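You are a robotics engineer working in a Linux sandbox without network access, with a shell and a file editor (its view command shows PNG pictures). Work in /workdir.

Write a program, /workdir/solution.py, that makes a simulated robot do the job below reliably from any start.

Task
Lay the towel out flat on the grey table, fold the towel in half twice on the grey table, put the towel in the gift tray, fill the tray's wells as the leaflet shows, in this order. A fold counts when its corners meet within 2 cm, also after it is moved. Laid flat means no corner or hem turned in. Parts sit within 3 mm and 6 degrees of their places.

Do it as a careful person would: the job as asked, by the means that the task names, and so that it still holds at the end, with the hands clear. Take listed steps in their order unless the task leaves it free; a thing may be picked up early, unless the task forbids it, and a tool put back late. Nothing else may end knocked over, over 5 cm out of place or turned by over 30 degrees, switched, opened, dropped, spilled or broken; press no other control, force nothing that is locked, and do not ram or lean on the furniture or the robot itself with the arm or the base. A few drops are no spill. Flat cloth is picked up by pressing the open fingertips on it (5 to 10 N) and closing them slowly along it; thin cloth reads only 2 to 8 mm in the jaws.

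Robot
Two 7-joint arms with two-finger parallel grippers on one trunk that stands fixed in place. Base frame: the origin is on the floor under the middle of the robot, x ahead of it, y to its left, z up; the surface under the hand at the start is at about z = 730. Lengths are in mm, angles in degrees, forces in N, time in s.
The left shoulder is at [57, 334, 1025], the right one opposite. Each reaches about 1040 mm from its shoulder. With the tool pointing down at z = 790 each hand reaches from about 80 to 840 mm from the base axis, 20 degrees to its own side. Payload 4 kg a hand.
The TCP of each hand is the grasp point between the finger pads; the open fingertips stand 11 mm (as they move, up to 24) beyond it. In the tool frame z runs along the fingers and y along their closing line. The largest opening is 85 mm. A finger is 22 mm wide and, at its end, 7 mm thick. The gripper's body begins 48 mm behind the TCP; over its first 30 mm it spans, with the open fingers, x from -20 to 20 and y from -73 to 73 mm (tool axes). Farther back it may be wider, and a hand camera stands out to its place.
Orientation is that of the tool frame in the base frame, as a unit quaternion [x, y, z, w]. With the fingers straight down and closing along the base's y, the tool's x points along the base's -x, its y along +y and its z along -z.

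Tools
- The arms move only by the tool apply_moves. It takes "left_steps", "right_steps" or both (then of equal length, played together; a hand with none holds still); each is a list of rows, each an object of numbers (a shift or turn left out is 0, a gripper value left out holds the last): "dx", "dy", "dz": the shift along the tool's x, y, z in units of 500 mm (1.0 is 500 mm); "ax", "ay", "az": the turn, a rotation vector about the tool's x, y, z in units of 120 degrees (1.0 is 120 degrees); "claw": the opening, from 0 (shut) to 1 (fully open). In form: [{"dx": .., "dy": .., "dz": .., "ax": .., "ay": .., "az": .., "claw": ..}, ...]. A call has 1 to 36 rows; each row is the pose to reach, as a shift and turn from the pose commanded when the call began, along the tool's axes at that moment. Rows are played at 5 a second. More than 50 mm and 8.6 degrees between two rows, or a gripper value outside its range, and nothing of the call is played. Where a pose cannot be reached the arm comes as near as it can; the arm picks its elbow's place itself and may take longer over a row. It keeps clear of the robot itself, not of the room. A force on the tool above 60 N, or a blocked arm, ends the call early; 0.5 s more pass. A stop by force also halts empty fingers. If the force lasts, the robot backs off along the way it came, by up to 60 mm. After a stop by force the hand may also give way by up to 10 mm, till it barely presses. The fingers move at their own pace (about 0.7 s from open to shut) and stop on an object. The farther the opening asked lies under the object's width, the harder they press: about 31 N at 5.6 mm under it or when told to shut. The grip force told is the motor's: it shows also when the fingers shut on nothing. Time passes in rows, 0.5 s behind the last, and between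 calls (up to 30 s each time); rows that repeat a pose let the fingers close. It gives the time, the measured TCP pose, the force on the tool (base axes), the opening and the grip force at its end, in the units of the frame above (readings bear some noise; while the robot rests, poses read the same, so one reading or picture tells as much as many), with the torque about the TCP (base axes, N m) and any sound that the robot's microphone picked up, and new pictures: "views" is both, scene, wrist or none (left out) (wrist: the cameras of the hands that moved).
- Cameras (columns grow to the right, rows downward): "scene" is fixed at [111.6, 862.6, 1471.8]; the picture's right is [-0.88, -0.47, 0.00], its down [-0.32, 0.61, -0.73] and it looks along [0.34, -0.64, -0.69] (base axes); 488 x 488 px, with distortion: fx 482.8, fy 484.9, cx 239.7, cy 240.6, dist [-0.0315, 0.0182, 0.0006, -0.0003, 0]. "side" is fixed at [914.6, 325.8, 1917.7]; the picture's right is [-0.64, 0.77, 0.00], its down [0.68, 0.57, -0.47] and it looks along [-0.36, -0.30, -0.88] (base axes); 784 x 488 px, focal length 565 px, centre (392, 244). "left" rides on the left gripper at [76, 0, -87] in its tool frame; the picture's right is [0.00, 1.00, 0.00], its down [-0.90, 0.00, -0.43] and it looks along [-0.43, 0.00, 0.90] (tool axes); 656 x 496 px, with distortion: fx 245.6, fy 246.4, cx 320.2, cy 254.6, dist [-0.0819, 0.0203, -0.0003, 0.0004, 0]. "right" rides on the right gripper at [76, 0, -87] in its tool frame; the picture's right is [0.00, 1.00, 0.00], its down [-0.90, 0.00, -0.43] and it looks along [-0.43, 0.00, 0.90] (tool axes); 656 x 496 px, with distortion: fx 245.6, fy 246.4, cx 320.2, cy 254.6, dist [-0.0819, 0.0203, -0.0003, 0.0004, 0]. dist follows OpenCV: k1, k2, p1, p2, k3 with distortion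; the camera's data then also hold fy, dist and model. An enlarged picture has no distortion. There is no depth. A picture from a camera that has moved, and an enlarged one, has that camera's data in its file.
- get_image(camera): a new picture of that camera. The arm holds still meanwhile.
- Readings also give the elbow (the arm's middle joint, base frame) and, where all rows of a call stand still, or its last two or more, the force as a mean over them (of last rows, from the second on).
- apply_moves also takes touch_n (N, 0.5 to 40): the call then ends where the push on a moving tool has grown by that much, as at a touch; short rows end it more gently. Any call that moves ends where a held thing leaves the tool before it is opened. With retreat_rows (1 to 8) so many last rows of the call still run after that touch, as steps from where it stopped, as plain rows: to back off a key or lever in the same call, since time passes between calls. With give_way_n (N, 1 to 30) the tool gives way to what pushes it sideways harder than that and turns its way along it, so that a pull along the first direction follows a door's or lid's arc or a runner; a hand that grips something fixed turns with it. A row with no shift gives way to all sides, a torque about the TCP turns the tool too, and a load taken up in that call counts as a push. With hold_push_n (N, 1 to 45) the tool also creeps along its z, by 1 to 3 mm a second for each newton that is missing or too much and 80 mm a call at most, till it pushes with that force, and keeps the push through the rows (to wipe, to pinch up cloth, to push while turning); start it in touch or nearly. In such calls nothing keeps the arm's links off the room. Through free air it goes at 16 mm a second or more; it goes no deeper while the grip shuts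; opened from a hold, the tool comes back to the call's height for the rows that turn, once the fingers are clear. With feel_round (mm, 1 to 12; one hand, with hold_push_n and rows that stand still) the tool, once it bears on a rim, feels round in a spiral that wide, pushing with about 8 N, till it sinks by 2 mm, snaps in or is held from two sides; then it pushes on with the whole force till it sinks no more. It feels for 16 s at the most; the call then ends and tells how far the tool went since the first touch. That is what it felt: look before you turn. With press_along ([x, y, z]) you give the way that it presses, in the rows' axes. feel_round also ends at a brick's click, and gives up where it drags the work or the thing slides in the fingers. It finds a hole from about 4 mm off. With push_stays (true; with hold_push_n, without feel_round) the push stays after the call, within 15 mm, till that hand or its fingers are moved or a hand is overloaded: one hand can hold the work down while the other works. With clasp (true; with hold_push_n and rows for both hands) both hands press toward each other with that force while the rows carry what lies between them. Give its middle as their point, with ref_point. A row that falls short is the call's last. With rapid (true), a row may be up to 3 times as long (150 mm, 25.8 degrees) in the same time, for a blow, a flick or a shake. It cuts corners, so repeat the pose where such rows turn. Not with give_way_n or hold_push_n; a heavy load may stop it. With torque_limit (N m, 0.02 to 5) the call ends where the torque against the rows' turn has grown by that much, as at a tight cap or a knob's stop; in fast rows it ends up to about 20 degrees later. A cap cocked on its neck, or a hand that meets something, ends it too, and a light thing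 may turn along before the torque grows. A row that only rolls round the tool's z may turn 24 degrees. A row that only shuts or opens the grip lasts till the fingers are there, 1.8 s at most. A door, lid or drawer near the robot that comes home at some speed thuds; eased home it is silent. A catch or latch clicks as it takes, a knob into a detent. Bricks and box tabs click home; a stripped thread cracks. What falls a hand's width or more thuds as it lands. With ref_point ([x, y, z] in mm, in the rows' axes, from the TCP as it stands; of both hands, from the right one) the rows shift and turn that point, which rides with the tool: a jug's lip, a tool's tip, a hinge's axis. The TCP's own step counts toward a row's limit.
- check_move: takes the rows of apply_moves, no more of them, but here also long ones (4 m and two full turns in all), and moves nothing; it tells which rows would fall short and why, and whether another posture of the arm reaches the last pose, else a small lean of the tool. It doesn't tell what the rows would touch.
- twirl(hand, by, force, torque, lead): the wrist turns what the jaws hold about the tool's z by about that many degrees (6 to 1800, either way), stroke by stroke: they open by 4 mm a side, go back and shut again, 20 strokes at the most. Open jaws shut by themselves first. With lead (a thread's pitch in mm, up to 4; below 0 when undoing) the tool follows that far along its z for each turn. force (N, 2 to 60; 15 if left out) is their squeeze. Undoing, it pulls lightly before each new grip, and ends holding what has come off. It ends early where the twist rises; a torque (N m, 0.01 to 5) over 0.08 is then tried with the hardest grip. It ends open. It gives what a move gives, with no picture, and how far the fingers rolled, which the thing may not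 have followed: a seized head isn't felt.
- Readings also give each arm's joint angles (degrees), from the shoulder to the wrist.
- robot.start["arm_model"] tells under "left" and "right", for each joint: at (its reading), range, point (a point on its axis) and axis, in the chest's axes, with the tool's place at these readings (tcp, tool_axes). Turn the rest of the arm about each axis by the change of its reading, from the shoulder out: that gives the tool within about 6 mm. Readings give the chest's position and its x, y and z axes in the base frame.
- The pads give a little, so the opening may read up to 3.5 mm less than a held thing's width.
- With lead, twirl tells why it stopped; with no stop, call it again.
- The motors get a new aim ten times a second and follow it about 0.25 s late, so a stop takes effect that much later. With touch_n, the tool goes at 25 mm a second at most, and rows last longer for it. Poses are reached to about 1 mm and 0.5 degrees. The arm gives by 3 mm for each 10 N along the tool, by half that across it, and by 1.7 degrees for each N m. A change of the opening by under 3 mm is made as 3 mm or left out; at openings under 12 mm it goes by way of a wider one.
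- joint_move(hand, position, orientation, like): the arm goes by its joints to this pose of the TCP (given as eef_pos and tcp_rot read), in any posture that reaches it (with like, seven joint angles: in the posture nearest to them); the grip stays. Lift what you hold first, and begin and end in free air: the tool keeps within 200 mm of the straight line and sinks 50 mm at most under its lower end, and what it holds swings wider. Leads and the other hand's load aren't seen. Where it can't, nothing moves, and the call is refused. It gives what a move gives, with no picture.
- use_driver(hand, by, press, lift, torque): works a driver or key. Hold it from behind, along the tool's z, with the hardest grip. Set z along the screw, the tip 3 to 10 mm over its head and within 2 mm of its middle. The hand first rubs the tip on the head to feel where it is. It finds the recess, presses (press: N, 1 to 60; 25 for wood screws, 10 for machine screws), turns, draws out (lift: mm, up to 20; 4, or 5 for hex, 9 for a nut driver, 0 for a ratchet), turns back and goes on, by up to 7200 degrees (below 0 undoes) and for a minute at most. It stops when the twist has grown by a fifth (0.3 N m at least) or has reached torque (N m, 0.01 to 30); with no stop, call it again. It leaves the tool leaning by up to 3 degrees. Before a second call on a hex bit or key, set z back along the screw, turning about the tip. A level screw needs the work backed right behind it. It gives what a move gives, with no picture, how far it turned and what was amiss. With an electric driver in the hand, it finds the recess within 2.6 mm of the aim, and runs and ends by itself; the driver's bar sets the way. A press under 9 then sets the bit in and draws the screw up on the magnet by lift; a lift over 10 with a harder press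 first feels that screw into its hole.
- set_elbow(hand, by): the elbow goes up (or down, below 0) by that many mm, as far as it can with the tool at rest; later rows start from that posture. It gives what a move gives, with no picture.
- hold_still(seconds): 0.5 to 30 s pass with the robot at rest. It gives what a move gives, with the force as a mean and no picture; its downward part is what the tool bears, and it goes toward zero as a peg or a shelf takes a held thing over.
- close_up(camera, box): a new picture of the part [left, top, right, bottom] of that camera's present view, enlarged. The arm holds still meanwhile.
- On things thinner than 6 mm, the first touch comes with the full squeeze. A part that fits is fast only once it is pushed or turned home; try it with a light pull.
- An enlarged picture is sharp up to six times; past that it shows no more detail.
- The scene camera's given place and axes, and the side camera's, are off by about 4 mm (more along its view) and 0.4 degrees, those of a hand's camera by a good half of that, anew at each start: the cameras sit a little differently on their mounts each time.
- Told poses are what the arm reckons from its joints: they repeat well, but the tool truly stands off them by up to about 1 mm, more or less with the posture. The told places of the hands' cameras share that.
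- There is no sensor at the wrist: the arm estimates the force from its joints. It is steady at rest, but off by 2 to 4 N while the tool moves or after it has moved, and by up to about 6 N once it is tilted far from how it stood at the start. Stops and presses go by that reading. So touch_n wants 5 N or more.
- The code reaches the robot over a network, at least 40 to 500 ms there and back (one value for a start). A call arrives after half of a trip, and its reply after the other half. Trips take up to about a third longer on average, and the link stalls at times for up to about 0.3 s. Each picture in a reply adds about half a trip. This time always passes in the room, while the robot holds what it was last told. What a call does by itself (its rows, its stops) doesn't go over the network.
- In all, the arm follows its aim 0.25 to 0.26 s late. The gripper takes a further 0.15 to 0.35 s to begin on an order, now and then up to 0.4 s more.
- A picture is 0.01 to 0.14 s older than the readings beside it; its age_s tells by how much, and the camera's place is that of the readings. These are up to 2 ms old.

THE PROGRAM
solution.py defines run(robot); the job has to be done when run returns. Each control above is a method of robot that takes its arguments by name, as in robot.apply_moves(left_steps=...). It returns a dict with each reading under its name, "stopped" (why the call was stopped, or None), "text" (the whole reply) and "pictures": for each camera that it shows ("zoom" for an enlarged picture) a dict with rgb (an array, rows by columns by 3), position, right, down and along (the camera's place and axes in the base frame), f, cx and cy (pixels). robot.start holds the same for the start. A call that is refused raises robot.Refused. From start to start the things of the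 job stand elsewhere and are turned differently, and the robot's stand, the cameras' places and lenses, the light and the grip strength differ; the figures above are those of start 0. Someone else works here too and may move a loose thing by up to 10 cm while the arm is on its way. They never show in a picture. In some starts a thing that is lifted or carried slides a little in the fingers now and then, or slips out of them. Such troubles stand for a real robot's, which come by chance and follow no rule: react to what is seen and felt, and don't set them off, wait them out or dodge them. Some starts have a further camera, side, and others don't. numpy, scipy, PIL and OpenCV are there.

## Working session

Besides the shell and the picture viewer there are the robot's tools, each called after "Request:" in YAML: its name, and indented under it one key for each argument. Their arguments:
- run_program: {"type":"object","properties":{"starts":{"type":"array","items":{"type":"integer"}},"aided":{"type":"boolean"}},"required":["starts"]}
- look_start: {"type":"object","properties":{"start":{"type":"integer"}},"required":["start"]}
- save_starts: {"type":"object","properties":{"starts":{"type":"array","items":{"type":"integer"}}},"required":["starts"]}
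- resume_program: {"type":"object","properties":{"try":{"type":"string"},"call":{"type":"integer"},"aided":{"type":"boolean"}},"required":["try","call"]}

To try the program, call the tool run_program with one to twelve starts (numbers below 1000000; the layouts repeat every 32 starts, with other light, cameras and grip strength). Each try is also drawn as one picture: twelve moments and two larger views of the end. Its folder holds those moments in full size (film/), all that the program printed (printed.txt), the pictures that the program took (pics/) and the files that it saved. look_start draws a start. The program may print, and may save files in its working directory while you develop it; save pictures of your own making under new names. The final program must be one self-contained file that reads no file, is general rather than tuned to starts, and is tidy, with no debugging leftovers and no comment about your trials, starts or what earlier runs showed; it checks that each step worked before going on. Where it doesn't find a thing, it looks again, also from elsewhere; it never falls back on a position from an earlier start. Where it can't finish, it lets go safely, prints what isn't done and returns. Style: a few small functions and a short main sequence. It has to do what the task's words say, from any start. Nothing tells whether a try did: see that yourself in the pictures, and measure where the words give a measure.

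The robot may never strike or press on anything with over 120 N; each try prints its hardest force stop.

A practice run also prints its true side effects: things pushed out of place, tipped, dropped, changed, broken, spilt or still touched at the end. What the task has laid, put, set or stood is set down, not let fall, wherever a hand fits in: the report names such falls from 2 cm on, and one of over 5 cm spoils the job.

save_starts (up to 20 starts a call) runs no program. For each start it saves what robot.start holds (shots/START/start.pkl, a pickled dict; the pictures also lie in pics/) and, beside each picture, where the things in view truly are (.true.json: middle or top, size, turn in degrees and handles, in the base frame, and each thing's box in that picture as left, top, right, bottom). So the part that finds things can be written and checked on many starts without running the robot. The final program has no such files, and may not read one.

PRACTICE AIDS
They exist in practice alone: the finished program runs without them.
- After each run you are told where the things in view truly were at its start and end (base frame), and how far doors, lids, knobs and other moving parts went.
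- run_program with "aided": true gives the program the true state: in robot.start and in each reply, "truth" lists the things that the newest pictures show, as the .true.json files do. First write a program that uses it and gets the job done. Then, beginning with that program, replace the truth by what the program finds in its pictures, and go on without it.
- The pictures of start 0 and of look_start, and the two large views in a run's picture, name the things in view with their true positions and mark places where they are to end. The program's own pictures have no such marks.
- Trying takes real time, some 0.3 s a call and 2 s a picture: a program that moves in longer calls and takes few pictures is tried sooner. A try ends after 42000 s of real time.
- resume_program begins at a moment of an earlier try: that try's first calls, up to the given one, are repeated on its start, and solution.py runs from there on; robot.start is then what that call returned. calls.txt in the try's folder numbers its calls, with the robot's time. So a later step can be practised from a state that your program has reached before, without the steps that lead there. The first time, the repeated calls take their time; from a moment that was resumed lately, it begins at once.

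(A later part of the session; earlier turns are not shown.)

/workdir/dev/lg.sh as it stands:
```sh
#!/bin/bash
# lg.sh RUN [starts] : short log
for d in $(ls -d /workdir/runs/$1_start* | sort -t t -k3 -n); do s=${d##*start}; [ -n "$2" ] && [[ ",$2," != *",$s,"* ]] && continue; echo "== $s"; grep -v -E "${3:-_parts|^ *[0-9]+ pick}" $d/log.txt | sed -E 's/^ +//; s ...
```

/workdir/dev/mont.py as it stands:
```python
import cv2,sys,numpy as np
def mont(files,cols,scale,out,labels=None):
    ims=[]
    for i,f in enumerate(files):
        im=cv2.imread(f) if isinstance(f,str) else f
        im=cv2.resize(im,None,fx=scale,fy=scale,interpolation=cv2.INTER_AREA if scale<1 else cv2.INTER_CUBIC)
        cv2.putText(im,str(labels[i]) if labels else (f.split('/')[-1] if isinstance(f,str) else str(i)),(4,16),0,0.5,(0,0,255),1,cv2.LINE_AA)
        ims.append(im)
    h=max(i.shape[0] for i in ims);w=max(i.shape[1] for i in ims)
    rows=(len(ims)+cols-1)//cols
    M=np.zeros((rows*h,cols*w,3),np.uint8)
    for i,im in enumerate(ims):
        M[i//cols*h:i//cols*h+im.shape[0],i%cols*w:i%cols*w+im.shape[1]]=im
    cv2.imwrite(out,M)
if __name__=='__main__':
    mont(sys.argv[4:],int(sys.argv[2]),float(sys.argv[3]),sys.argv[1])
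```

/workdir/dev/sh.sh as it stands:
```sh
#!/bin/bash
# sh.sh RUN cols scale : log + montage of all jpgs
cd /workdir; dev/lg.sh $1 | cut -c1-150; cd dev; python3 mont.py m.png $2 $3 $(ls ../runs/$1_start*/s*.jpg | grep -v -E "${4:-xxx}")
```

Request:
resume_program:
  try: "046_start19"
  call: 137
  aided: true

```text
start 19: the program ran to its end; ended at 358 s after 41 calls; force stops 0; side effects: none; picture: runs/048_start19/film.png
truly, at the start (base frame, mm): towel middle [655.0, 48.0, 754.0], its own corners [[632.0, 175.0, 731.0], [611.0, 33.0, 731.0], [566.0, -81.0, 736.0], [753.0, 91.0, 749.0]], 21% lying open; grey table top [715.0, 55.0, 730.0], turned -90.0 degrees; gift tray top [575.0, -249.0, 735.0], turned -90.0 degrees; cedar block middle [525.0, 372.0, 752.0], turned -154.0 degrees; cedar block middle [676.0, 504.0, 752.0], turned -70.0 degrees; soap bar middle [816.0, 382.0, 752.0], turned -81.0 degrees; teal mending spool middle [703.0, 414.0, 753.0], turned 175.0 degrees; yellow mending spool middle [493.0, 306.0, 753.0], turned -145.0 degrees; cream mending spool middle [536.0, 515.0, 753.0], turned -84.0 degrees; gift tray middle [575.0, -275.0, 745.0], turned -90.0 degrees; gift tray leaflet middle [883.0, -95.0, 863.0], turned -77.0 degrees
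truly, at the end (base frame, mm): towel middle [556.0, -223.0, 740.0], its own corners [[459.0, -156.0, 745.0], [459.0, -160.0, 743.0], [451.0, -160.0, 737.0], [452.0, -159.0, 736.0]], 25% lying open; grey table top [715.0, 55.0, 730.0], turned -90.0 degrees; gift tray top [575.0, -249.0, 735.0], turned -90.0 degrees; cedar block middle [601.0, 456.0, 752.0], turned -145.0 degrees; cedar block middle [676.0, 504.0, 752.0], turned -70.0 degrees; soap bar middle [816.0, 382.0, 752.0], turned -81.0 degrees; teal mending spool middle [736.0, 456.0, 753.0], turned 179.0 degrees; yellow mending spool middle [466.0, 456.0, 753.0], turned -125.0 degrees; cream mending spool middle [536.0, 515.0, 753.0], turned -84.0 degrees; gift tray middle [575.0, -275.0, 745.0], turned -90.0 degrees; stretcher middle [630.0, -532.0, 747.0], turned 0.0 degrees; hand wheel middle [450.0, -560.0, 761.0], turned 90.0 degrees; gift tray leaflet middle [883.0, -95.0, 863.0], turned -77.0 degrees; loom beam middle [624.0, -590.0, 743.0], turned -90.0 degrees
```

```bash
cd /workdir; dev/sh.sh 048 4 0.7 s01
```

```text
== 19
284 s01 0.26 [208,154,209,152] blunt 4 open 0.25 
300 scoopF 4.4 5.2 w 8.0 8.0
300 scoop -3,2,9 4,2,8 0,1,1 -2,-5,1 max 11 w 8.0 8.0
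303 hang -2,7,42 2,4,44 -3,-2,42 3,-10,39 max 17 w 8.0 6.5
309 low -1,3,11 3,0,8 -1,0,3 -1,-2,1 max 11 w 8.0 6.8
314 end -2,3,11 4,0,8 -2,0,2 0,-2,1 max 11 w 70.0 70.0
320 s05 0.25 [210,152,206,144] blunt 5 open 0.25 
336 scoopF 6.1 5.1 w 8.0 5.6
336 scoop -1,2,10 3,0,8 -1,0,2 -1,-2,1 max 10 w 8.0 5.6
339 hang 4,9,41 2,2,45 -4,-3,41 -2,-9,35 max 19 w 7.7 5.3
346 low 4,2,15 4,0,13 -4,-2,7 -3,0,6 max 12 w 7.7 5.3
350 end 4,3,15 4,-1,13 -4,-1,7 -3,0,6 max 12 w 70.4 70.7
357 s09 0.26 [204,145,216,142] blunt 5 open 0.25 
357 END real 330
```

View /workdir/dev/m.png

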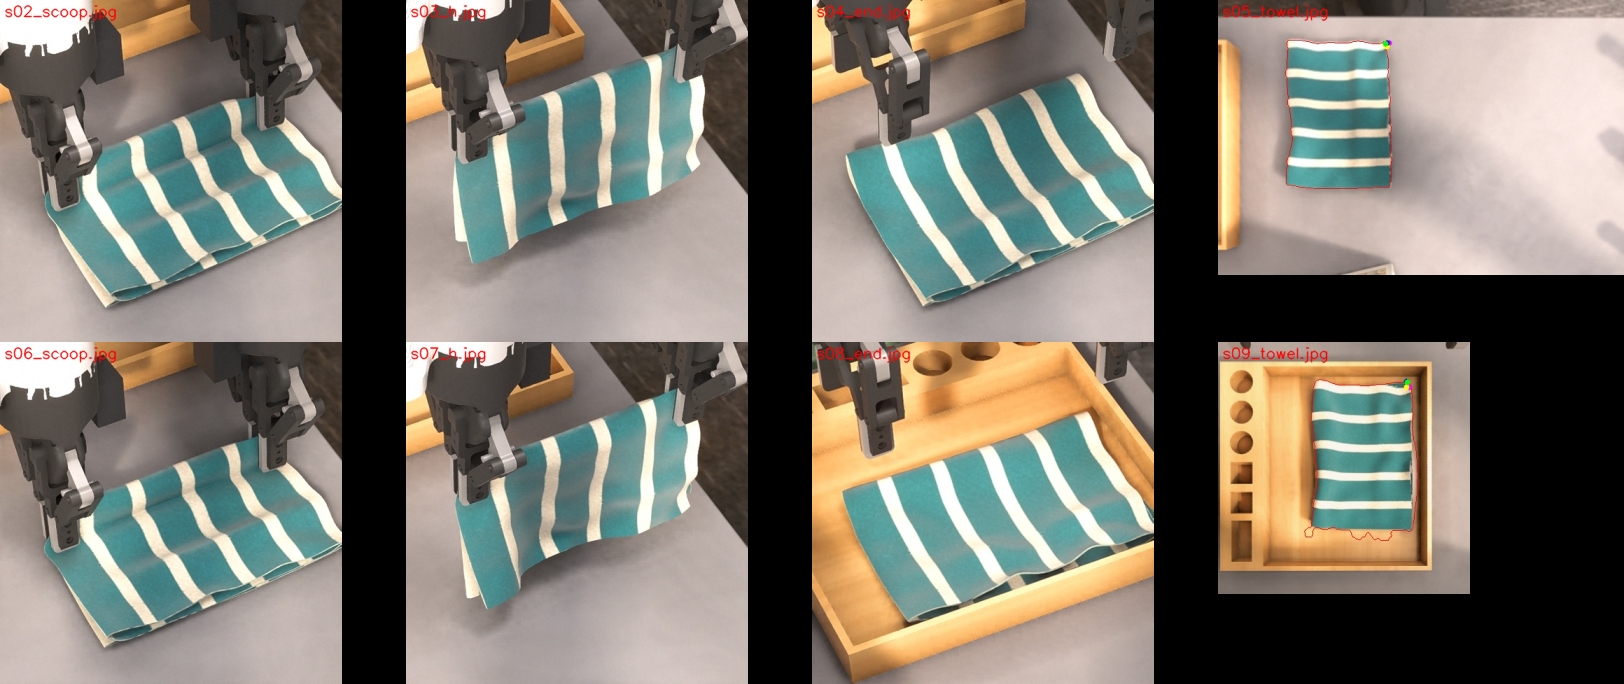

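```bash
cd /workdir; ls; wc -l src/* dev/*.py dev/*.sh | tail -60; cat src/a_core.py
```

```text
dev
pics
runs
shots
solution.py
src
start0
   325 src/a_core.py
   118 src/b_site.py
   391 src/c_cloth.py
   143 src/d_seeparts.py
   289 src/e_parts.py
    34 src/f_main.py
   133 dev/base.py
   102 dev/cur.py
   137 dev/dbg.py
    30 dev/e1.py
    19 dev/e2.py
    16 dev/e3.py
    19 dev/e4.py
    12 dev/e5.py
    26 dev/kin.py
    16 dev/mont.py
    11 dev/summ.py
    19 dev/summ2.py
    25 dev/t1.py
    15 dev/t2.py
    11 dev/t3.py
    13 dev/t4.py
    17 dev/t5.py
    17 dev/t6.py
    13 dev/t7.py
    28 dev/t8.py
    11 dev/t9.py
    13 dev/tm.py
     7 dev/x1.py
     9 dev/x10.py
    16 dev/x11.py
    20 dev/x12.py
    18 dev/x13.py
    18 dev/x14.py
    15 dev/x15.py
    17 dev/x16.py
     3 dev/x17.py
    31 dev/x2.py
    14 dev/x3.py
    24 dev/x4.py
    20 dev/x5.py
    18 dev/x6.py
    11 dev/x7.py
    20 dev/x8.py
    19 dev/x9.py
    99 dev/xh.py
     5 dev/build.sh
     3 dev/lg.sh
     3 dev/sh.sh
  2393 total
"""Lays the towel out, folds it twice, puts it in the gift tray and fills the tray's wells.

Lengths are in mm and angles in degrees, in the base frame. A pose is the array
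[x, y, z, yaw, lean along x, lean along y] of a hand whose fingers point down; its
place is that of the shut fingertips.
"""
import itertools

import cv2
import numpy as np
from scipy import ndimage, optimize
from scipy.spatial.transform import Rotation

BOTH = ("left", "right")
OTHER = {"left": "right", "right": "left"}
SIDE = {"left": 1, "right": -1}
SHOULDER = {"left": np.array([57, 334, 1025]), "right": np.array([57, -334, 1025])}
REACH = (265, 722)           # from the shoulder to the wrist's middle
UPPER_ARM, FOREARM, WRIST_BEND = 420, 314, 113
TIP = 24.5                   # from the TCP to the shut fingertips
WRIST = 310 + TIP            # from the wrist's middle to the shut fingertips
CAMERA = (76, 87 + TIP)      # a hand's camera stands this far beside and behind them
FINGER = ((13, (41, 52), 100), (15, (41, 72), 62), (21, (41, 76), 45))   # half width, y span, z from the camera
ELBOW_UP = [0, 20, 0, 80, 0, 80, 0]
TABLE = 730
X, Y = np.array([1., 0.]), np.array([0., 1.])


class Failed(Exception):
    """A step did not work out."""


# ---------------------------------------------------------------- geometry

def unit(v):
    return np.asarray(v, float) / max(np.linalg.norm(v), 1e-9)


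def length(v):
    return np.linalg.norm(v, axis=-1)


def heading(angle):
    return np.array([np.cos(np.radians(angle)), np.sin(np.radians(angle))])


def bearing(v):
    return np.degrees(np.arctan2(v[1], v[0]))


def across(v):
    return np.array([-v[1], v[0]])


def turning(angle):
    return np.array([heading(angle), heading(angle + 90)]).T


def nearest(angle, to, period=360):
    """The angle, less whole periods, that is nearest to another."""
    return to + (angle - to + period / 2) % period - period / 2


def pose(xy, z, yaw=0., lean=(0., 0.)):
    return np.array([xy[0], xy[1], z, yaw, lean[0], lean[1]], float)


def shifted(p, xy=(0, 0), z=0):
    return p + pose(xy, z)


def leaning(lean):
    return Rotation.from_rotvec([lean[1], -lean[0], 0], degrees=True)


def axes(p):
    """The tool's x, y and z at a pose, as columns."""
    turn = leaning(p[4:]) * Rotation.from_euler("z", p[3], degrees=True)
    return turn.as_matrix() @ np.diag([-1., 1., -1.])


def reaches(hand, p):
    """Whether the arm gets to a pose with its elbow up and its wrist not bent to the limit."""
    wrist = p[:3] - WRIST * axes(p)[:, 2] - SHOULDER[hand]
    out, far = length(wrist[:2]), length(wrist)
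    if out < REACH[0] or far > REACH[1]:
        return False
    slope = np.arctan2(wrist[2], out) - np.arccos((FOREARM ** 2 + far ** 2 - UPPER_ARM ** 2) / (2 * FOREARM * far))
    return np.append(np.cos(slope) * unit(wrist[:2]), np.sin(slope)) @ axes(p)[:, 2] > np.cos(np.radians(WRIST_BEND))


def in_reach(hand, p, way=None):
    """The pose, leaning no more than the arm needs to get there (along a given way, or radially)."""
    way = unit(p[:2] - SHOULDER[hand][:2]) if way is None else way
    leans = (p + pose((0, 0), 0, 0, way * angle) for angle in sorted(range(-44, 45, 2), key=abs))
    return next((q for q in leans if reaches(hand, q)), p)


def easy_yaw(hand, xy):
    """The yaw in the middle of the wrist's range, with the camera facing away from the shoulder."""
    return bearing(np.subtract(xy[:2], SHOULDER[hand][:2])) + 180 * SIDE[hand]


def maximise(score, start, step):
    options = {"initial_simplex": np.vstack([start, start + step * np.eye(len(start))]), "xatol": .02, "maxfev": 400}
    return optimize.minimize(lambda v: -score(v), start, method="Nelder-Mead", options=options).x


# ---------------------------------------------------------------- pictures

def project(cam, points):
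    """Pixels of points in a picture."""
    v = np.asarray(points, float) - cam["position"]
    depth = np.maximum(v @ cam["along"], 1)
    x, y = v @ cam["right"] / depth, v @ cam["down"] / depth
    k1, k2 = cam.get("dist", (0, 0))[:2]
    r2 = x * x + y * y
    gain = 1 + k1 * r2 + k2 * r2 * r2
    return np.stack([cam["cx"] + cam["f"] * gain * x, cam["cy"] + cam.get("fy", cam["f"]) * gain * y], -1)


def shades(cam, image, xy, z):
    """Values of an image made from a picture, at places on a level plane."""
    pixel = project(cam, np.column_stack([xy, np.broadcast_to(z, len(xy))]))
    return ndimage.map_coordinates(image, pixel.T[::-1], order=1, mode="nearest")


def past_fingers(cam):
    """The pixels of a hand's picture that its open fingers leave free."""
    free = np.ones(cam["rgb"].shape[:2], np.uint8)
    tool = np.array([[0, -.9, -.43], [1, 0, 0], [0, -.43, .9]]) @ [cam["right"], cam["down"], cam["along"]]
    for side in (1, -1):
        finger = [(x * half - CAMERA[0], y * side, z) for half, ys, z in FINGER for x in (1, -1) for y in ys]
        cv2.fillConvexPoly(free, cv2.convexHull(project(cam, cam["position"] + finger @ tool).astype(np.int32)), 0)
    return free


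class Plan:
    """A picture as seen from straight above on a level plane; columns run along x, rows along y."""

    def __init__(self, cam, low, high, z, scale=1.):
        self.cam, self.low, self.z, self.scale = cam, np.asarray(low, float), z, scale
        x, y = np.meshgrid(*(np.arange(a, b, 1 / scale) for a, b in zip(low, high)))
        self.xy = np.dstack([x, y])
        pixel = project(cam, np.dstack([x, y, np.full_like(x, z)])).astype(np.float32)
        self.rgb = cv2.remap(cam["rgb"], pixel, None, cv2.INTER_LINEAR, borderMode=cv2.BORDER_REPLICATE)
        self.seen = cv2.remap(past_fingers(cam), pixel, None, cv2.INTER_NEAREST) > 0

    def places(self, pixels):
        return self.low + np.reshape(pixels, (-1, 2)) / self.scale

    def shows_whole(self, patch):
        return not (morph(np.pad(patch, 1), cv2.MORPH_DILATE, 2) & ~np.pad(self.seen, 1)).any()

    def at(self, image, xy):
        """Values of an image of this plan at places."""
        pixel = (np.asarray(xy) - self.low) * self.scale
        return ndimage.map_coordinates(image.astype(np.float32), [pixel[..., 1], pixel[..., 0]], order=1)


def tints(rgb, grey=None):
    """Log brightness, and the log of red and blue over green, all against the table's grey."""
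    r, g, b = np.moveaxis(np.log(blurred(rgb, .8) + 6), -1, 0)
    maps = np.array([g, r - g, b - g])
    if grey is None:
        grey = (abs(maps[1]) < .3) & (abs(maps[2]) < .3) & (g > np.log(50))
    return maps - np.median(maps[:, grey], axis=1)[:, None, None]


def blurred(image, sigma):
    return cv2.GaussianBlur(image.astype(np.float32), (0, 0), sigma)


def disc(radius):
    return cv2.getStructuringElement(cv2.MORPH_ELLIPSE, (2 * int(radius) + 1,) * 2)


def morph(image, operation, radius):
    if image.dtype == bool:
        return cv2.morphologyEx(image.astype(np.uint8), operation, disc(radius)) > 0
    return cv2.morphologyEx(image, operation, disc(radius))


def blobs(mask, least=1):
    """The connected patches of a mask, largest first."""
    count, labels, stats, _ = cv2.connectedComponentsWithStats(mask.astype(np.uint8))
    order = sorted(range(1, count), key=lambda i: -stats[i, cv2.CC_STAT_AREA])
    return [labels == i for i in order[:12] if stats[i, cv2.CC_STAT_AREA] >= least]


def outline(mask):
    found, _ = cv2.findContours(mask.astype(np.uint8), cv2.RETR_EXTERNAL, cv2.CHAIN_APPROX_NONE)
    return max(found, key=cv2.contourArea)[:, 0]


# ---------------------------------------------------------------- the robot

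class Hands:
    """Moves the two hands through poses and takes pictures with their cameras."""

    def __init__(self, robot):
        self.robot, self.now = robot, robot.start
        self.aim, self.lens = {}, {}
        for hand in BOTH:
            wrist_turn = SIDE[hand] * self.now[hand + "_joint angles"][6]
            self.aim[hand] = self.measured(hand, easy_yaw(hand, self.now[hand + "_eef_pos"]) - wrist_turn)

    def untwist(self):
        """Brings arms whose shoulders have wound backward into the usual posture."""
        for hand in BOTH:
            swing, bend = self.now[hand + "_joint angles"][:2]
            if bend < 0 or abs(swing) > 110:
                self.lift([hand], max(1, TABLE + 340 - self.aim[hand][2]))
                place = [400, float(np.clip(self.aim[hand][1] * SIDE[hand], 300, 650) * SIDE[hand]), TABLE + 380]
                try:
                    self.now = self.robot.joint_move(hand=hand, position=place, orientation=[1, 0, 0, 0], like=ELBOW_UP)
                except self.robot.Refused as refusal:
                    print(f"The {hand} arm keeps its posture: {refusal}")
                self.aim[hand] = self.measured(hand, 180 * SIDE[hand])

    def measured(self, hand, near_yaw):
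        turn = Rotation.from_quat(self.now[hand + "_tcp_rot"])
        z = turn.apply([0, 0, 1])
        lean = unit(z[:2]) * np.degrees(np.arccos(np.clip(-z[2], -1, 1)))
        yaw = bearing((leaning(lean).inv() * turn).apply([-1, 0, 0]))
        return np.array([*(self.now[hand + "_eef_pos"] + TIP * z), nearest(yaw, near_yaw), *lean])

    def width(self, hand):
        return self.now[hand + "_width"]

    def force(self, hand):
        return np.array(self.now[hand + "_contact_force"])

    def move(self, ways, step=45, claw=None, wait=0, **options):
        """Leads hands through their lists of poses in step; returns why they stopped early, or None."""
        ways = {hand: np.vstack([self.aim[hand], way]) for hand, way in ways.items()}
        rows = {hand: [] for hand in ways}
        for k in range(1, max(map(len, ways.values()), default=0)):
            legs = [way[k] - way[k - 1] for way in ways.values()]
            count = max(max(length(d[:3]) / step, length(d[3:]) / 8) for d in legs)
            for hand, way in ways.items():
                rows[hand] += list(np.linspace(way[k - 1], way[k], max(1, int(np.ceil(count))) + 1)[1:])
        rows = {hand: part + part[-1:] * wait for hand, part in rows.items()}
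        for first in range(0, max(map(len, rows.values()), default=0), 36):
            stopped = self.play({hand: part[first:first + 36] for hand, part in rows.items()}, claw, options)
            if stopped:
                return stopped

    def play(self, rows, claw, options):
        steps = {hand + "_steps": [self.row(hand, p, opening) for p, opening in zip(part, np.broadcast_to(claw, len(part)))]
                 for hand, part in rows.items()}
        self.now = self.robot.apply_moves(**steps, **options)
        reached = {hand: self.measured(hand, (self.aim[hand][3] + part[-1][3]) / 2) for hand, part in rows.items()}
        off = [reached[hand] - part[-1] for hand, part in rows.items()]
        short = any(length(d[:3]) > 12 or length(d[3:]) > 4 for d in off)
        astray = self.now["stopped"] or short or "hold_push_n" in options
        self.aim.update(reached if astray else {hand: part[-1] for hand, part in rows.items()})
        return self.now["stopped"] or ("fell short" if short else None)

    def row(self, hand, p, claw):
        frame = axes(self.aim[hand])
        shift = frame.T @ (p[:3] - self.aim[hand][:3] - TIP * (axes(p) - frame)[:, 2]) / 500
        turn = Rotation.from_matrix(frame.T @ axes(p)).as_rotvec(degrees=True) / 120
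        row = dict(zip(("dx", "dy", "dz", "ax", "ay", "az"), map(float, [*shift, *turn])))
        return row if claw is None else {**row, "claw": min(1., float(claw) / 85)}

    def grip(self, which, claw):
        """Opens or shuts the fingers and waits till they stand still."""
        self.move({hand: self.aim[hand] for hand in which}, claw=claw, wait=3)
        for _ in range(3):
            before = [self.width(hand) for hand in which]
            if all(abs(width - claw) < 4 for width in before):
                return
            self.move({hand: self.aim[hand] for hand in which})
            if np.allclose(before, [self.width(hand) for hand in which], atol=.5):
                return

    def lift(self, which, by, **options):
        return self.move({hand: in_reach(hand, shifted(self.aim[hand], z=by)) for hand in which}, **options)

    def out_of_way(self, hand, y):
        """The goal, if it needs one, that takes the other hand clear of a hand at this y."""
        other = OTHER[hand]
        aside = in_reach(other, pose((380, y + 420 * SIDE[other]), TABLE + 290, 180 * SIDE[other]))
        return {other: aside} if (self.aim[other][1] - y) * SIDE[other] < 380 else {}

    def travel(self, goals, height=TABLE + 110, claw=None):
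        """Up to a safe height, over to the goals and down to them; a hand with no goal stands aside."""
        if len(goals) == 1:
            (hand, goal), = goals.items()
            goals = {**goals, **self.out_of_way(hand, goal[1])}
        ways = {}
        for hand, goal in goals.items():
            start = self.aim[hand]
            ways[hand] = [in_reach(hand, shifted(start, z=max(0, height - start[2]))),
                          in_reach(hand, shifted(goal, z=max(0, height - goal[2]))), goal]
        return self.move(ways, claw=claw)

    def look(self, hand, low, high, height, z=TABLE, turn=0):
        """An enlarged picture of a rectangle from a camera this high above the table."""
        self.untwist()
        yaw = 180 * SIDE[hand] + turn
        xy = np.add(low, high) / 2 + (CAMERA[0] - .15 * height) * heading(yaw)
        self.travel({hand: in_reach(hand, pose(xy, TABLE + height - CAMERA[1], yaw))}, claw=85)
        return self.zoom(hand, low, high, z)

    def picture(self, hand):
        cam = self.robot.get_image(camera=hand)["pictures"][hand]
        self.lens[hand] = cam, self.measured(hand, 0)
        return cam

    def zoom(self, hand, low, high, z):
        """An enlarged picture of a level rectangle."""
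        if hand not in self.lens:
            self.picture(hand)
        cam, then = self.lens[hand]
        here = self.measured(hand, 0)
        corners = np.array([[x, y, z] for x in (low[0], high[0]) for y in (low[1], high[1])])
        pixels = project(cam, (corners - here[:3]) @ axes(here) @ axes(then).T + then[:3])
        size = np.array(cam["rgb"].shape[1::-1])
        half = size * min(.5, max(np.ptp(pixels, axis=0) / size) / 2)
        middle = np.clip((pixels.min(0) + pixels.max(0)) / 2, half, size - half)
        box = [int(v) for v in (*(middle - half), *(middle + half))]
        return self.robot.close_up(camera=hand, box=box)["pictures"]["zoom"]
```

```bash
cd /workdir; cat src/c_cloth.py
```

```text
# ---------------------------------------------------------------- seeing the towel

TOWEL = np.array([293, 410])
CORNERS = np.array([[-1, -1], [1, -1], [1, 1], [-1, 1]])


class Towel:
    """The towel's outline on a level plane."""

    def __init__(self, cam, low, high, z=TABLE + 3):
        self.plan = Plan(cam, low, high, z)
        maps = tints(self.plan.rgb)
        self.teal = morph((maps[1] < -.3) & (maps[2] > -.25) & self.plan.seen, cv2.MORPH_OPEN, 1)
        bodies = blobs(morph(self.teal, cv2.MORPH_CLOSE, 11), 3000)
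        self.mask = None
        if bodies:
            self.trace(bodies[0], maps)

    def trace(self, body, maps):
        """Adds the pale stripes and hems to the teal body."""
        around = morph(body, cv2.MORPH_DILATE, 30)
        table = ~morph(body, cv2.MORPH_DILATE, 12) & (abs(maps[1:]) < .2).all(0)
        _, red, blue = (image - blurred(image * table, 20) / (blurred(table, 20) + 1e-6) for image in maps)
        narrow = morph(maps[0], cv2.MORPH_TOPHAT, 12)
        stripes = (narrow > .13) & (maps[0] > .12) | (narrow - blue > .17) & (blue < -.05) & (narrow > .03)
        mask = around & ((red < -.17) & (blue > -.25) | stripes & (blue > -.35) & (red < .15))
        mask = morph(morph(mask, cv2.MORPH_CLOSE, 3), cv2.MORPH_OPEN, 2) | morph(body, cv2.MORPH_ERODE, 4)
        self.body, self.mask = body, ndimage.binary_fill_holes(blobs(mask)[0])
        self.ring = self.plan.places(outline(self.mask))
        self.middle = self.plan.xy[self.mask].mean(0)
        self.share = self.mask.sum() / TOWEL.prod()

    def spot(self, site, tip, along, depth):
        """Where to pinch close to a tip so that both fingers, closing across a way, bear on cloth."""
        grid = np.dstack(np.meshgrid(np.arange(-34, 35), np.arange(-34, 35)))
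        patch = (abs(grid @ along) < 13) & (abs(grid @ across(along)) < 31)
        cover = cv2.filter2D(self.mask.astype(np.float32), -1, patch / patch.sum())
        x, y = np.moveaxis(self.plan.xy, -1, 0)
        free = self.mask & (x > site.near + 15) & (x < site.far) & (y > site.right + 28 + 22 * abs(along[0]))
        merit = cover - .008 * abs(length(self.plan.xy - tip) - depth) + 9 * free
        return self.plan.xy.reshape(-1, 2)[merit.argmax()]

    def tips(self):
        return cv2.approxPolyDP(cv2.convexHull(self.ring.astype(np.float32)), 5, True)[:, 0].astype(float)

    def long_hem(self):
        """Which points of the outline the stripes meet squarely."""
        dy, dx = np.gradient(cv2.GaussianBlur(self.teal.astype(np.float32), (0, 0), 1.5))
        ways = (dx + 1j * dy) ** 2 * morph(self.mask, cv2.MORPH_ERODE, 6)
        real, imag, total = (self.plan.at(cv2.GaussianBlur(part, (0, 0), 12), self.ring)
                             for part in (ways.real, ways.imag, abs(ways)))
        along = (np.roll(self.ring, -20, 0) - np.roll(self.ring, 20, 0)) @ (1, 1j)
        return ((real - 1j * imag) * np.exp(2j * np.angle(along))).real > .7 * total

    def corners(self):
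        """Where the sides of a four-sided outline meet, from the near right corner on by the far right one."""
        frame = turning(nearest(cv2.minAreaRect(self.ring.astype(np.float32))[2], 0, 90))
        corners = []
        for signs in CORNERS:
            local = self.ring @ frame * signs
            away, lines = local.max(0) - local, []
            for k in (0, 1):
                side = (away[:, k] > np.maximum(away[:, 1 - k], 15)) & (away[:, k] < 100) & (away[:, 1 - k] < 70)
                lines.append(cv2.fitLine(self.ring[side].astype(np.float32), cv2.DIST_L1, 0, .01, .01).reshape(2, 2)
                             if side.sum() > 10 else np.array([frame[:, k], self.middle]))
            normals = np.array([across(way) for way, _ in lines])
            corners.append(np.linalg.lstsq(normals, [n @ line[1] for n, line in zip(normals, lines)], rcond=None)[0])
        return np.array(corners)

    def is_oblong(self, size, under, over):
        """Whether the outline has four sharp corners and sides of about these lengths."""
        corners = self.corners()
        excess = length(corners - np.roll(corners, -1, 0)) - np.tile(size, 2)
        blunt = max(length(self.ring - corner).min() for corner in corners)
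        return -under < excess.min() and excess.max() < over and blunt < 12


def see_towel(hands, site, height=430, turn=0):
    """The towel on the table, looked for farther afield if it is not where it is worked on."""
    for wider, aside in ((0, 0), (90, 0), (90, 220)):
        low, high = (site.near - 20, site.right - 30 + aside), (site.far + 30 + wider, site.right + 550 + aside)
        towel = Towel(hands.look("left" if low[1] > -275 else "right", low, high, height, turn=turn), low, high)
        if towel.mask is not None:
            return towel
    raise Failed("the towel was not found on the table")


def exact_corners(hands, site):
    """The towel's corners as seen with the hand turned both ways, which evens out how its camera is mounted."""
    return np.mean([see_towel(hands, site, 480, turn).corners() for turn in (-90, 90)], axis=0)


def best_tips(towel, side):
    """Two tips that likely end a long hem, if possible on a given side, and whether the whole hem shows.

    With no side given, or no such hem, they are the tips farthest apart.
    """
    chords = np.roll(towel.ring, -15, 0) - np.roll(towel.ring, 15, 0)
    hem, choices = length(chords) / 30 * towel.long_hem(), []
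    for tips in map(np.array, itertools.combinations(towel.tips(), 2)):
        span, along = length(tips[1] - tips[0]), unit(tips[1] - tips[0])
        on, off = ((towel.ring - tips[0]) @ np.array([along, across(along)]).T).T
        from_end = np.minimum(on, span - on)
        seen = hem * (abs(chords @ along) > .88 * length(chords)) * (abs(off) < 12 + .35 * np.minimum(from_end, 110))
        merit = 2 * seen[from_end < 80].sum() + seen.sum() / 2 - abs(span - 400) + .3 * (tips.mean(0) - towel.middle) @ side
        choices.append((merit if span > 270 and side.any() else span - 900, tips, seen.sum() > 320))
    return max(choices, key=lambda choice: choice[0])[1:]


# ---------------------------------------------------------------- handling the towel

def on_cloth(hand, xy, up, yaw, lean=(0, 0)):
    """The pose with both fingertips this far above the table; it leans only across their closing line."""
    p = in_reach(hand, pose(xy, TABLE + up, yaw, lean), heading(yaw))
    return shifted(p, z=6 * np.sin(np.radians(length(p[4:]))))


def pair_of(first, second, up):
    """Poses for the hands at two places, closing across the line between them; close together, they keep back to back."""
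    out = unit(first - second)
    if (out[1] if abs(out[1]) > .35 else out[0] * (first + second)[1]) < 0:
        first, second, out = second, first, -out
    span, poses = length(first - second), {}
    for hand, xy, way in (("left", first, -out), ("right", second, out)):
        easy = easy_yaw(hand, xy)
        yaw = nearest(bearing(way), easy)
        if span > 240 or abs(yaw - easy) > 165:
            yaw = nearest(yaw, easy + (nearest(bearing(out), 90) - 90) / 2, 180)
        poses[hand] = on_cloth(hand, xy, up, yaw, 7 * way * (span < 170))
    return poses


def holding(hands):
    return [hand for hand in BOTH if 1 < hands.width(hand) < 15]


def pinch(hands, spots, opening=48):
    """Presses the fingertips on the cloth and shuts them slowly; returns whether all these hands hold it."""
    openings = np.linspace(opening, 0, 13)
    short = np.hypot(57, 5.5) - np.sqrt(57 ** 2 - (openings / 2 - 5.5) ** 2)     # parted fingers reach less far
    if hands.travel({hand: shifted(p, z=40) for hand, p in spots.items()}, claw=opening):
        return False
    if hands.move({hand: [shifted(p, z=up - short[0]) for up in (22, 8, 3, 0)] for hand, p in spots.items()}, step=25, wait=1):
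        return False
    hands.play({hand: [shifted(p, k % 2 * 1.5 * heading(p[3]), -short[k]) for k in range(1, 13)]
                for hand, p in spots.items()}, openings[1:], {})
    hands.grip(spots, 0)
    return set(spots) <= set(holding(hands))


def let_go(hands, which, opening=40):
    hands.move({hand: hands.aim[hand] for hand in which}, claw=opening)
    hands.lift([hand for hand in which if hands.aim[hand][2] < TABLE + 200], 70, step=25)


def take_tips(hands, site, towel, tips):
    for depth, up in ((0, -1.5), (35, -3)):
        spots = pair_of(*(towel.spot(site, tip, unit(tips[0] - tips[1]), depth) for tip in tips), up)
        if length(spots["left"][:2] - spots["right"][:2]) < 120 or not all(map(reaches, BOTH, spots.values())):
            return False
        if pinch(hands, spots):
            return True
        let_go(hands, BOTH)
    return False


def gap_of(hands):
    return hands.aim["left"][:2] - hands.aim["right"][:2]


def lead(hands, path, step=25, rigid=False):
    """Leads both hands along (middle, height, gap from the right hand to the left one, lean).

    Led rigidly, they keep their leans along the gap.
    """
    ways, before = {hand: [] for hand in BOTH}, unit(gap_of(hands))
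    for (middle, up, gap, lean), hand in itertools.product(path, BOTH):
        yaw = hands.aim[hand][3] + nearest(bearing(gap) - bearing(before), 0)
        own = hands.aim[hand][4:] @ before if rigid else -7 * SIDE[hand] * (length(gap) < 170)
        p = pose(middle + SIDE[hand] * gap / 2, TABLE + up, yaw, lean + own * unit(gap))
        ways[hand].append(in_reach(hand, in_reach(hand, p, across(unit(gap)))))
    return hands.move(ways, step=step)


def hang_up(hands, site):
    """Lifts the towel clear of the table, with the hands side by side."""
    gap, middle = gap_of(hands), (hands.aim["left"][:2] + hands.aim["right"][:2]) / 2
    turn = nearest(90 - bearing(gap), 0)
    return lead(hands, [(middle + t * (site.middle - middle), 100 + 250 * t, turning(t * turn) @ gap, 0 * X)
                        for t in (0, .33, .67, 1)], 35)


def stretch(hands, most):
    """Parts the hands step by step till the cloth begins to pull."""
    pulls = []
    while length(gap_of(hands)) < most and len(holding(hands)) == 2:
        if hands.move({hand: shifted(hands.aim[hand], 6 * SIDE[hand] * Y) for hand in BOTH}, wait=1):
            return
        pulls.append((hands.force("right") - hands.force("left"))[1] / 2)
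        D.pulls.append('%d:%.1f'%(length(gap_of(hands)),pulls[-1]))
        if pulls[-1] > np.median(pulls) + 2.5:
            return


def lay_down(hands, site, to_edge):
    """Draws the hanging towel out on the table; a hem led over the near edge drops there and so cannot stay turned in."""
    gap = gap_of(hands)
    y = max(site.middle[1], site.right + 50 + gap[1] / 2)
    if to_edge:
        path = [(site.near + x, up, 0, lean) for x, up, lean in ((330, 310, 0), (330, 275, 0), (235, 215, 0),
                                                                 (15, 25, -12), (-10, 14, -15))]
    else:
        path = [(max(220, site.far - x), up, slack, 0) for x, up, slack in ((375, 310, 0), (375, 275, 0), (280, 215, 0),
                                                                            (60, 15, 0), (40, 3, 40))]
    return lead(hands, [(np.array([x, y]), up, gap - slack * Y, lean * X) for x, up, slack, lean in path], 30)


def trail(hands, site, hand):
    """Lets the towel hang from one hand and lays it down, so that the corner that hung lowest comes to lie bare."""
    way, yaw = -SIDE[hand] * Y, nearest(90, easy_yaw(hand, site.middle), 180)
    path = [in_reach(hand, pose(site.middle + on * way, TABLE + up, yaw))
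            for on, up in ((-230, 490), (-215, 420), (-140, 330), (150, 20), (170, 3))]
    let_go(hands, [OTHER[hand]])
    hands.travel({hand: hands.aim[hand], **hands.out_of_way(hand, path[-1][1])})
    hands.move({hand: path}, step=30)


def set_down(hands, site):
    """Lets go of the towel, lowering it first if it hangs."""
    held = holding(hands)
    if held and max(hands.aim[hand][2] for hand in held) > TABLE + 20:
        hands.move({hand: in_reach(hand, pose(np.maximum(hands.aim[hand][:2], (site.near + 60, site.right + 40)),
                                              TABLE + 12, hands.aim[hand][3])) for hand in held}, step=20)
    let_go(hands, BOTH)


def shake_out(hands, site, towel):
    """Takes as few layers as it can at the far left tip and lets the others fall open."""
    tip = max(towel.tips(), key=sum)
    xy = towel.spot(site, tip, Y, 0)
    hand = "left" if xy[1] > -200 else "right"
    for up in (6, 3.5, 1, -2):
        if pinch(hands, {hand: on_cloth(hand, xy, up, nearest(90, easy_yaw(hand, xy), 180))}):
            trail(hands, site, hand)
            break
    set_down(hands, site)


def spread(hands, site, towel, side):
    """Lifts the towel by two tips and lays it down; returns the side of the hem that trailed, or zeros."""
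    tips, whole_hem = best_tips(towel, side)
    if not take_tips(hands, site, towel, tips):
        shake_out(hands, site, see_towel(hands, site))
        return 0 * X
    to_edge = whole_hem and (towel.middle - tips[0]) @ across(gap_of(hands)) < 0
    if not hang_up(hands, site):
        stretch(hands, length(gap_of(hands)) + 5 if whole_hem else 445)
    if len(holding(hands)) == 2 and not lay_down(hands, site, to_edge):
        let_go(hands, BOTH)
        return X if to_edge else -X
    if holding(hands):
        trail(hands, site, min(holding(hands), key=hands.width))
    set_down(hands, site)
    return 0 * X


def draw_in(hands, site, towel):
    """Slides a towel that hangs over the near edge onto the table, pressing on its far corners."""
    inner = towel.plan.xy[morph(towel.mask, cv2.MORPH_ERODE, 24)]
    spots = np.array([inner[np.argmax(inner @ (1, side))] for side in (.8, -.8)])
    if length(spots[0] - spots[1]) < 150:
        spots = towel.middle + np.array([75 * Y, -75 * Y])
    goals = spots + np.outer(np.clip(site.far - 42 - spots[:, 0], 5, 140), X)
    path = [pair_of(*xy, up) for xy, up in ((spots, 30), (spots, 15), (spots, 5), (spots, -2), (goals, -2), (goals, 15))]
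    hands.travel(path[0], TABLE + 60, claw=30)
    hands.move({hand: [step[hand] for step in path[1:]] for hand in BOTH}, step=15)


def on_table(hands, site):
    """A view of the towel, after drawing in what hangs over the near edge."""
    towel = see_towel(hands, site)
    for _ in range(2):
        if towel.ring[:, 0].min() < site.near + 8 and towel.ring[:, 0].max() < site.far - 25:
            draw_in(hands, site, towel)
            towel = see_towel(hands, site)
    return towel


def lay_flat(hands, site):
    """Spreads the towel pass by pass; returns whether it lies flat."""
    side, to_edge = 0 * X, 0
    for _ in range(10):
        towel = on_table(hands, site)
        if towel.is_oblong(TOWEL, 9, 20):
            return True
        if to_edge == 2:
            break
        side = spread(hands, site, towel, side)
        to_edge += side[0] > 0
    return False


def pinch_layers(hands, spots, least):
    """Pinches, and does it again more firmly while the far hand, at the open side, holds too thin a wad."""
    far = max(BOTH, key=lambda hand: spots[hand][0])
    for deeper in (0, 1.5, 3):
        if deeper:
            hands.grip(BOTH, 50)
        if pinch(hands, {hand: shifted(p, z=-deeper) for hand, p in spots.items()}) and hands.width(far) > least:
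            break
    return len(holding(hands)) == 2


def fold(hands, site, ends, drop, way, goal, layers):
    """Lifts the towel by two places on its middle line and lays the hanging halves down, the crease at a goal."""
    if pinch_layers(hands, pair_of(*ends, -1.5 * layers), 3.3 * (layers - 1)):
        gap = 1.025 * gap_of(hands)
        square = across(way) * np.sign(gap @ across(way)) * length(gap)
        path = [(drop + 55, drop + 25, 0), (drop + 30, drop - 5, 0), (60, 35, 20), (20, 8, 25), (0, 2, 25)]
        if not (lead(hands, [(ends.mean(0), drop + 25, gap, 0 * X)])
                or lead(hands, [(goal - way * back, up, square, -way * lean) for back, up, lean in path])):
            let_go(hands, BOTH, 30)
            hands.move({hand: in_reach(hand, pose(hands.aim[hand][:2] + SIDE[hand] * 90 * Y, TABLE + 150, hands.aim[hand][3]))
                        for hand in BOTH})
            return
    set_down(hands, site)


def fold_twice(hands, site):
    """Folds the flat towel lengthwise, then across; returns whether both folds came out even."""
    corners = exact_corners(hands, site)
    ends = (corners[[0, 2]] + corners[[1, 3]]) / 2 + 2 * X
    crease = np.array([max(site.near + 25, 330 - .22 * abs(site.middle[1])), site.middle[1]])
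    fold(hands, site, ends + np.outer((16, -16), unit(ends[1] - ends[0])), TOWEL[0] / 2, -X, crease, 1)
    if not see_towel(hands, site).is_oblong(TOWEL / (2, 1), 9, 14):
        return False
    corners = exact_corners(hands, site)
    ends = (corners[[0, 1]] + corners[[3, 2]]) / 2
    crease = np.array([site.tray[0] - 20, site.right + 75])
    fold(hands, site, ends + np.outer((11, -18), unit(ends[1] - ends[0])), TOWEL[1] / 2, -Y, crease, 2)
    return see_towel(hands, site).is_oblong(TOWEL / 2, 9, 15)


def to_tray(hands, site):
    """Pinches the folded towel's last crease and draws it low over the rim, so that its layers stay together."""
    site.measure_tray(hands, 0)
    corners = exact_corners(hands, site)
    along = unit(corners[1] - corners[0])
    xy = corners[:2].mean(0) + 15 * along + 9 * across(along)
    yaw = nearest(bearing(along) + 90, easy_yaw("right", xy), 180)
    if pinch(hands, {"right": on_cloth("right", xy, 1.5, yaw)}, 52):
        yaw += site.tray[2] - bearing(along)
        path = [(xy - 5 * Y, 30), (xy - 30 * Y, 80)]
        path += [(site.in_tray(BED + (0, y)), up) for y, up in ((130, 80), (-68, 80), (-84, 40), (-95, 15), (-96, 7))]
        hands.move({"right": [on_cloth("right", place, up, yaw) for place, up in path]}, step=15)
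        for opening in (20, 40):
            hands.move({"right": hands.aim["right"]}, claw=opening)
    let_go(hands, ["right"], 60)
    return lies_in_tray(hands, site)


def towel_at_tray(hands, site):
    middle = site.in_tray(BED)
    return Towel(hands.look("right", middle - 180, middle + 180, 330), middle - 180, middle + 180, TRAY_FLOOR + 8)


def lies_in_tray(hands, site):
    towel = towel_at_tray(hands, site)
    if towel.mask is None:
        return False
    body = site.from_tray(towel.plan.xy[towel.body]) - BED
    sides = np.sort(cv2.minAreaRect(body.astype(np.float32))[1])
    D.sides = sides, abs(body).max(0)
    return (abs(body).max(0) < (142, 120)).all() and (sides > (130, 168)).all() and (sides < (172, 228)).all()


def out_of_tray(hands, site):
    """Lifts a towel that lies badly in the tray, or on its rim, back onto the table."""
    towel = towel_at_tray(hands, site)
    if towel.mask is not None:
        places = towel.plan.xy[morph(towel.body, cv2.MORPH_ERODE, 8)]
        places = places[(abs(site.from_tray(places) - BED) < (95, 85)).all(-1)]
        if len(places):
            xy = places[places[:, 1].argmax()]
            if any(pinch(hands, {"right": on_cloth("right", xy, up, -90)}) for up in (10, 6)):
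                hands.lift(["right"], 300, step=25)
                trail(hands, site, "right")
            set_down(hands, site)
            site.measure_tray(hands, 0)
```

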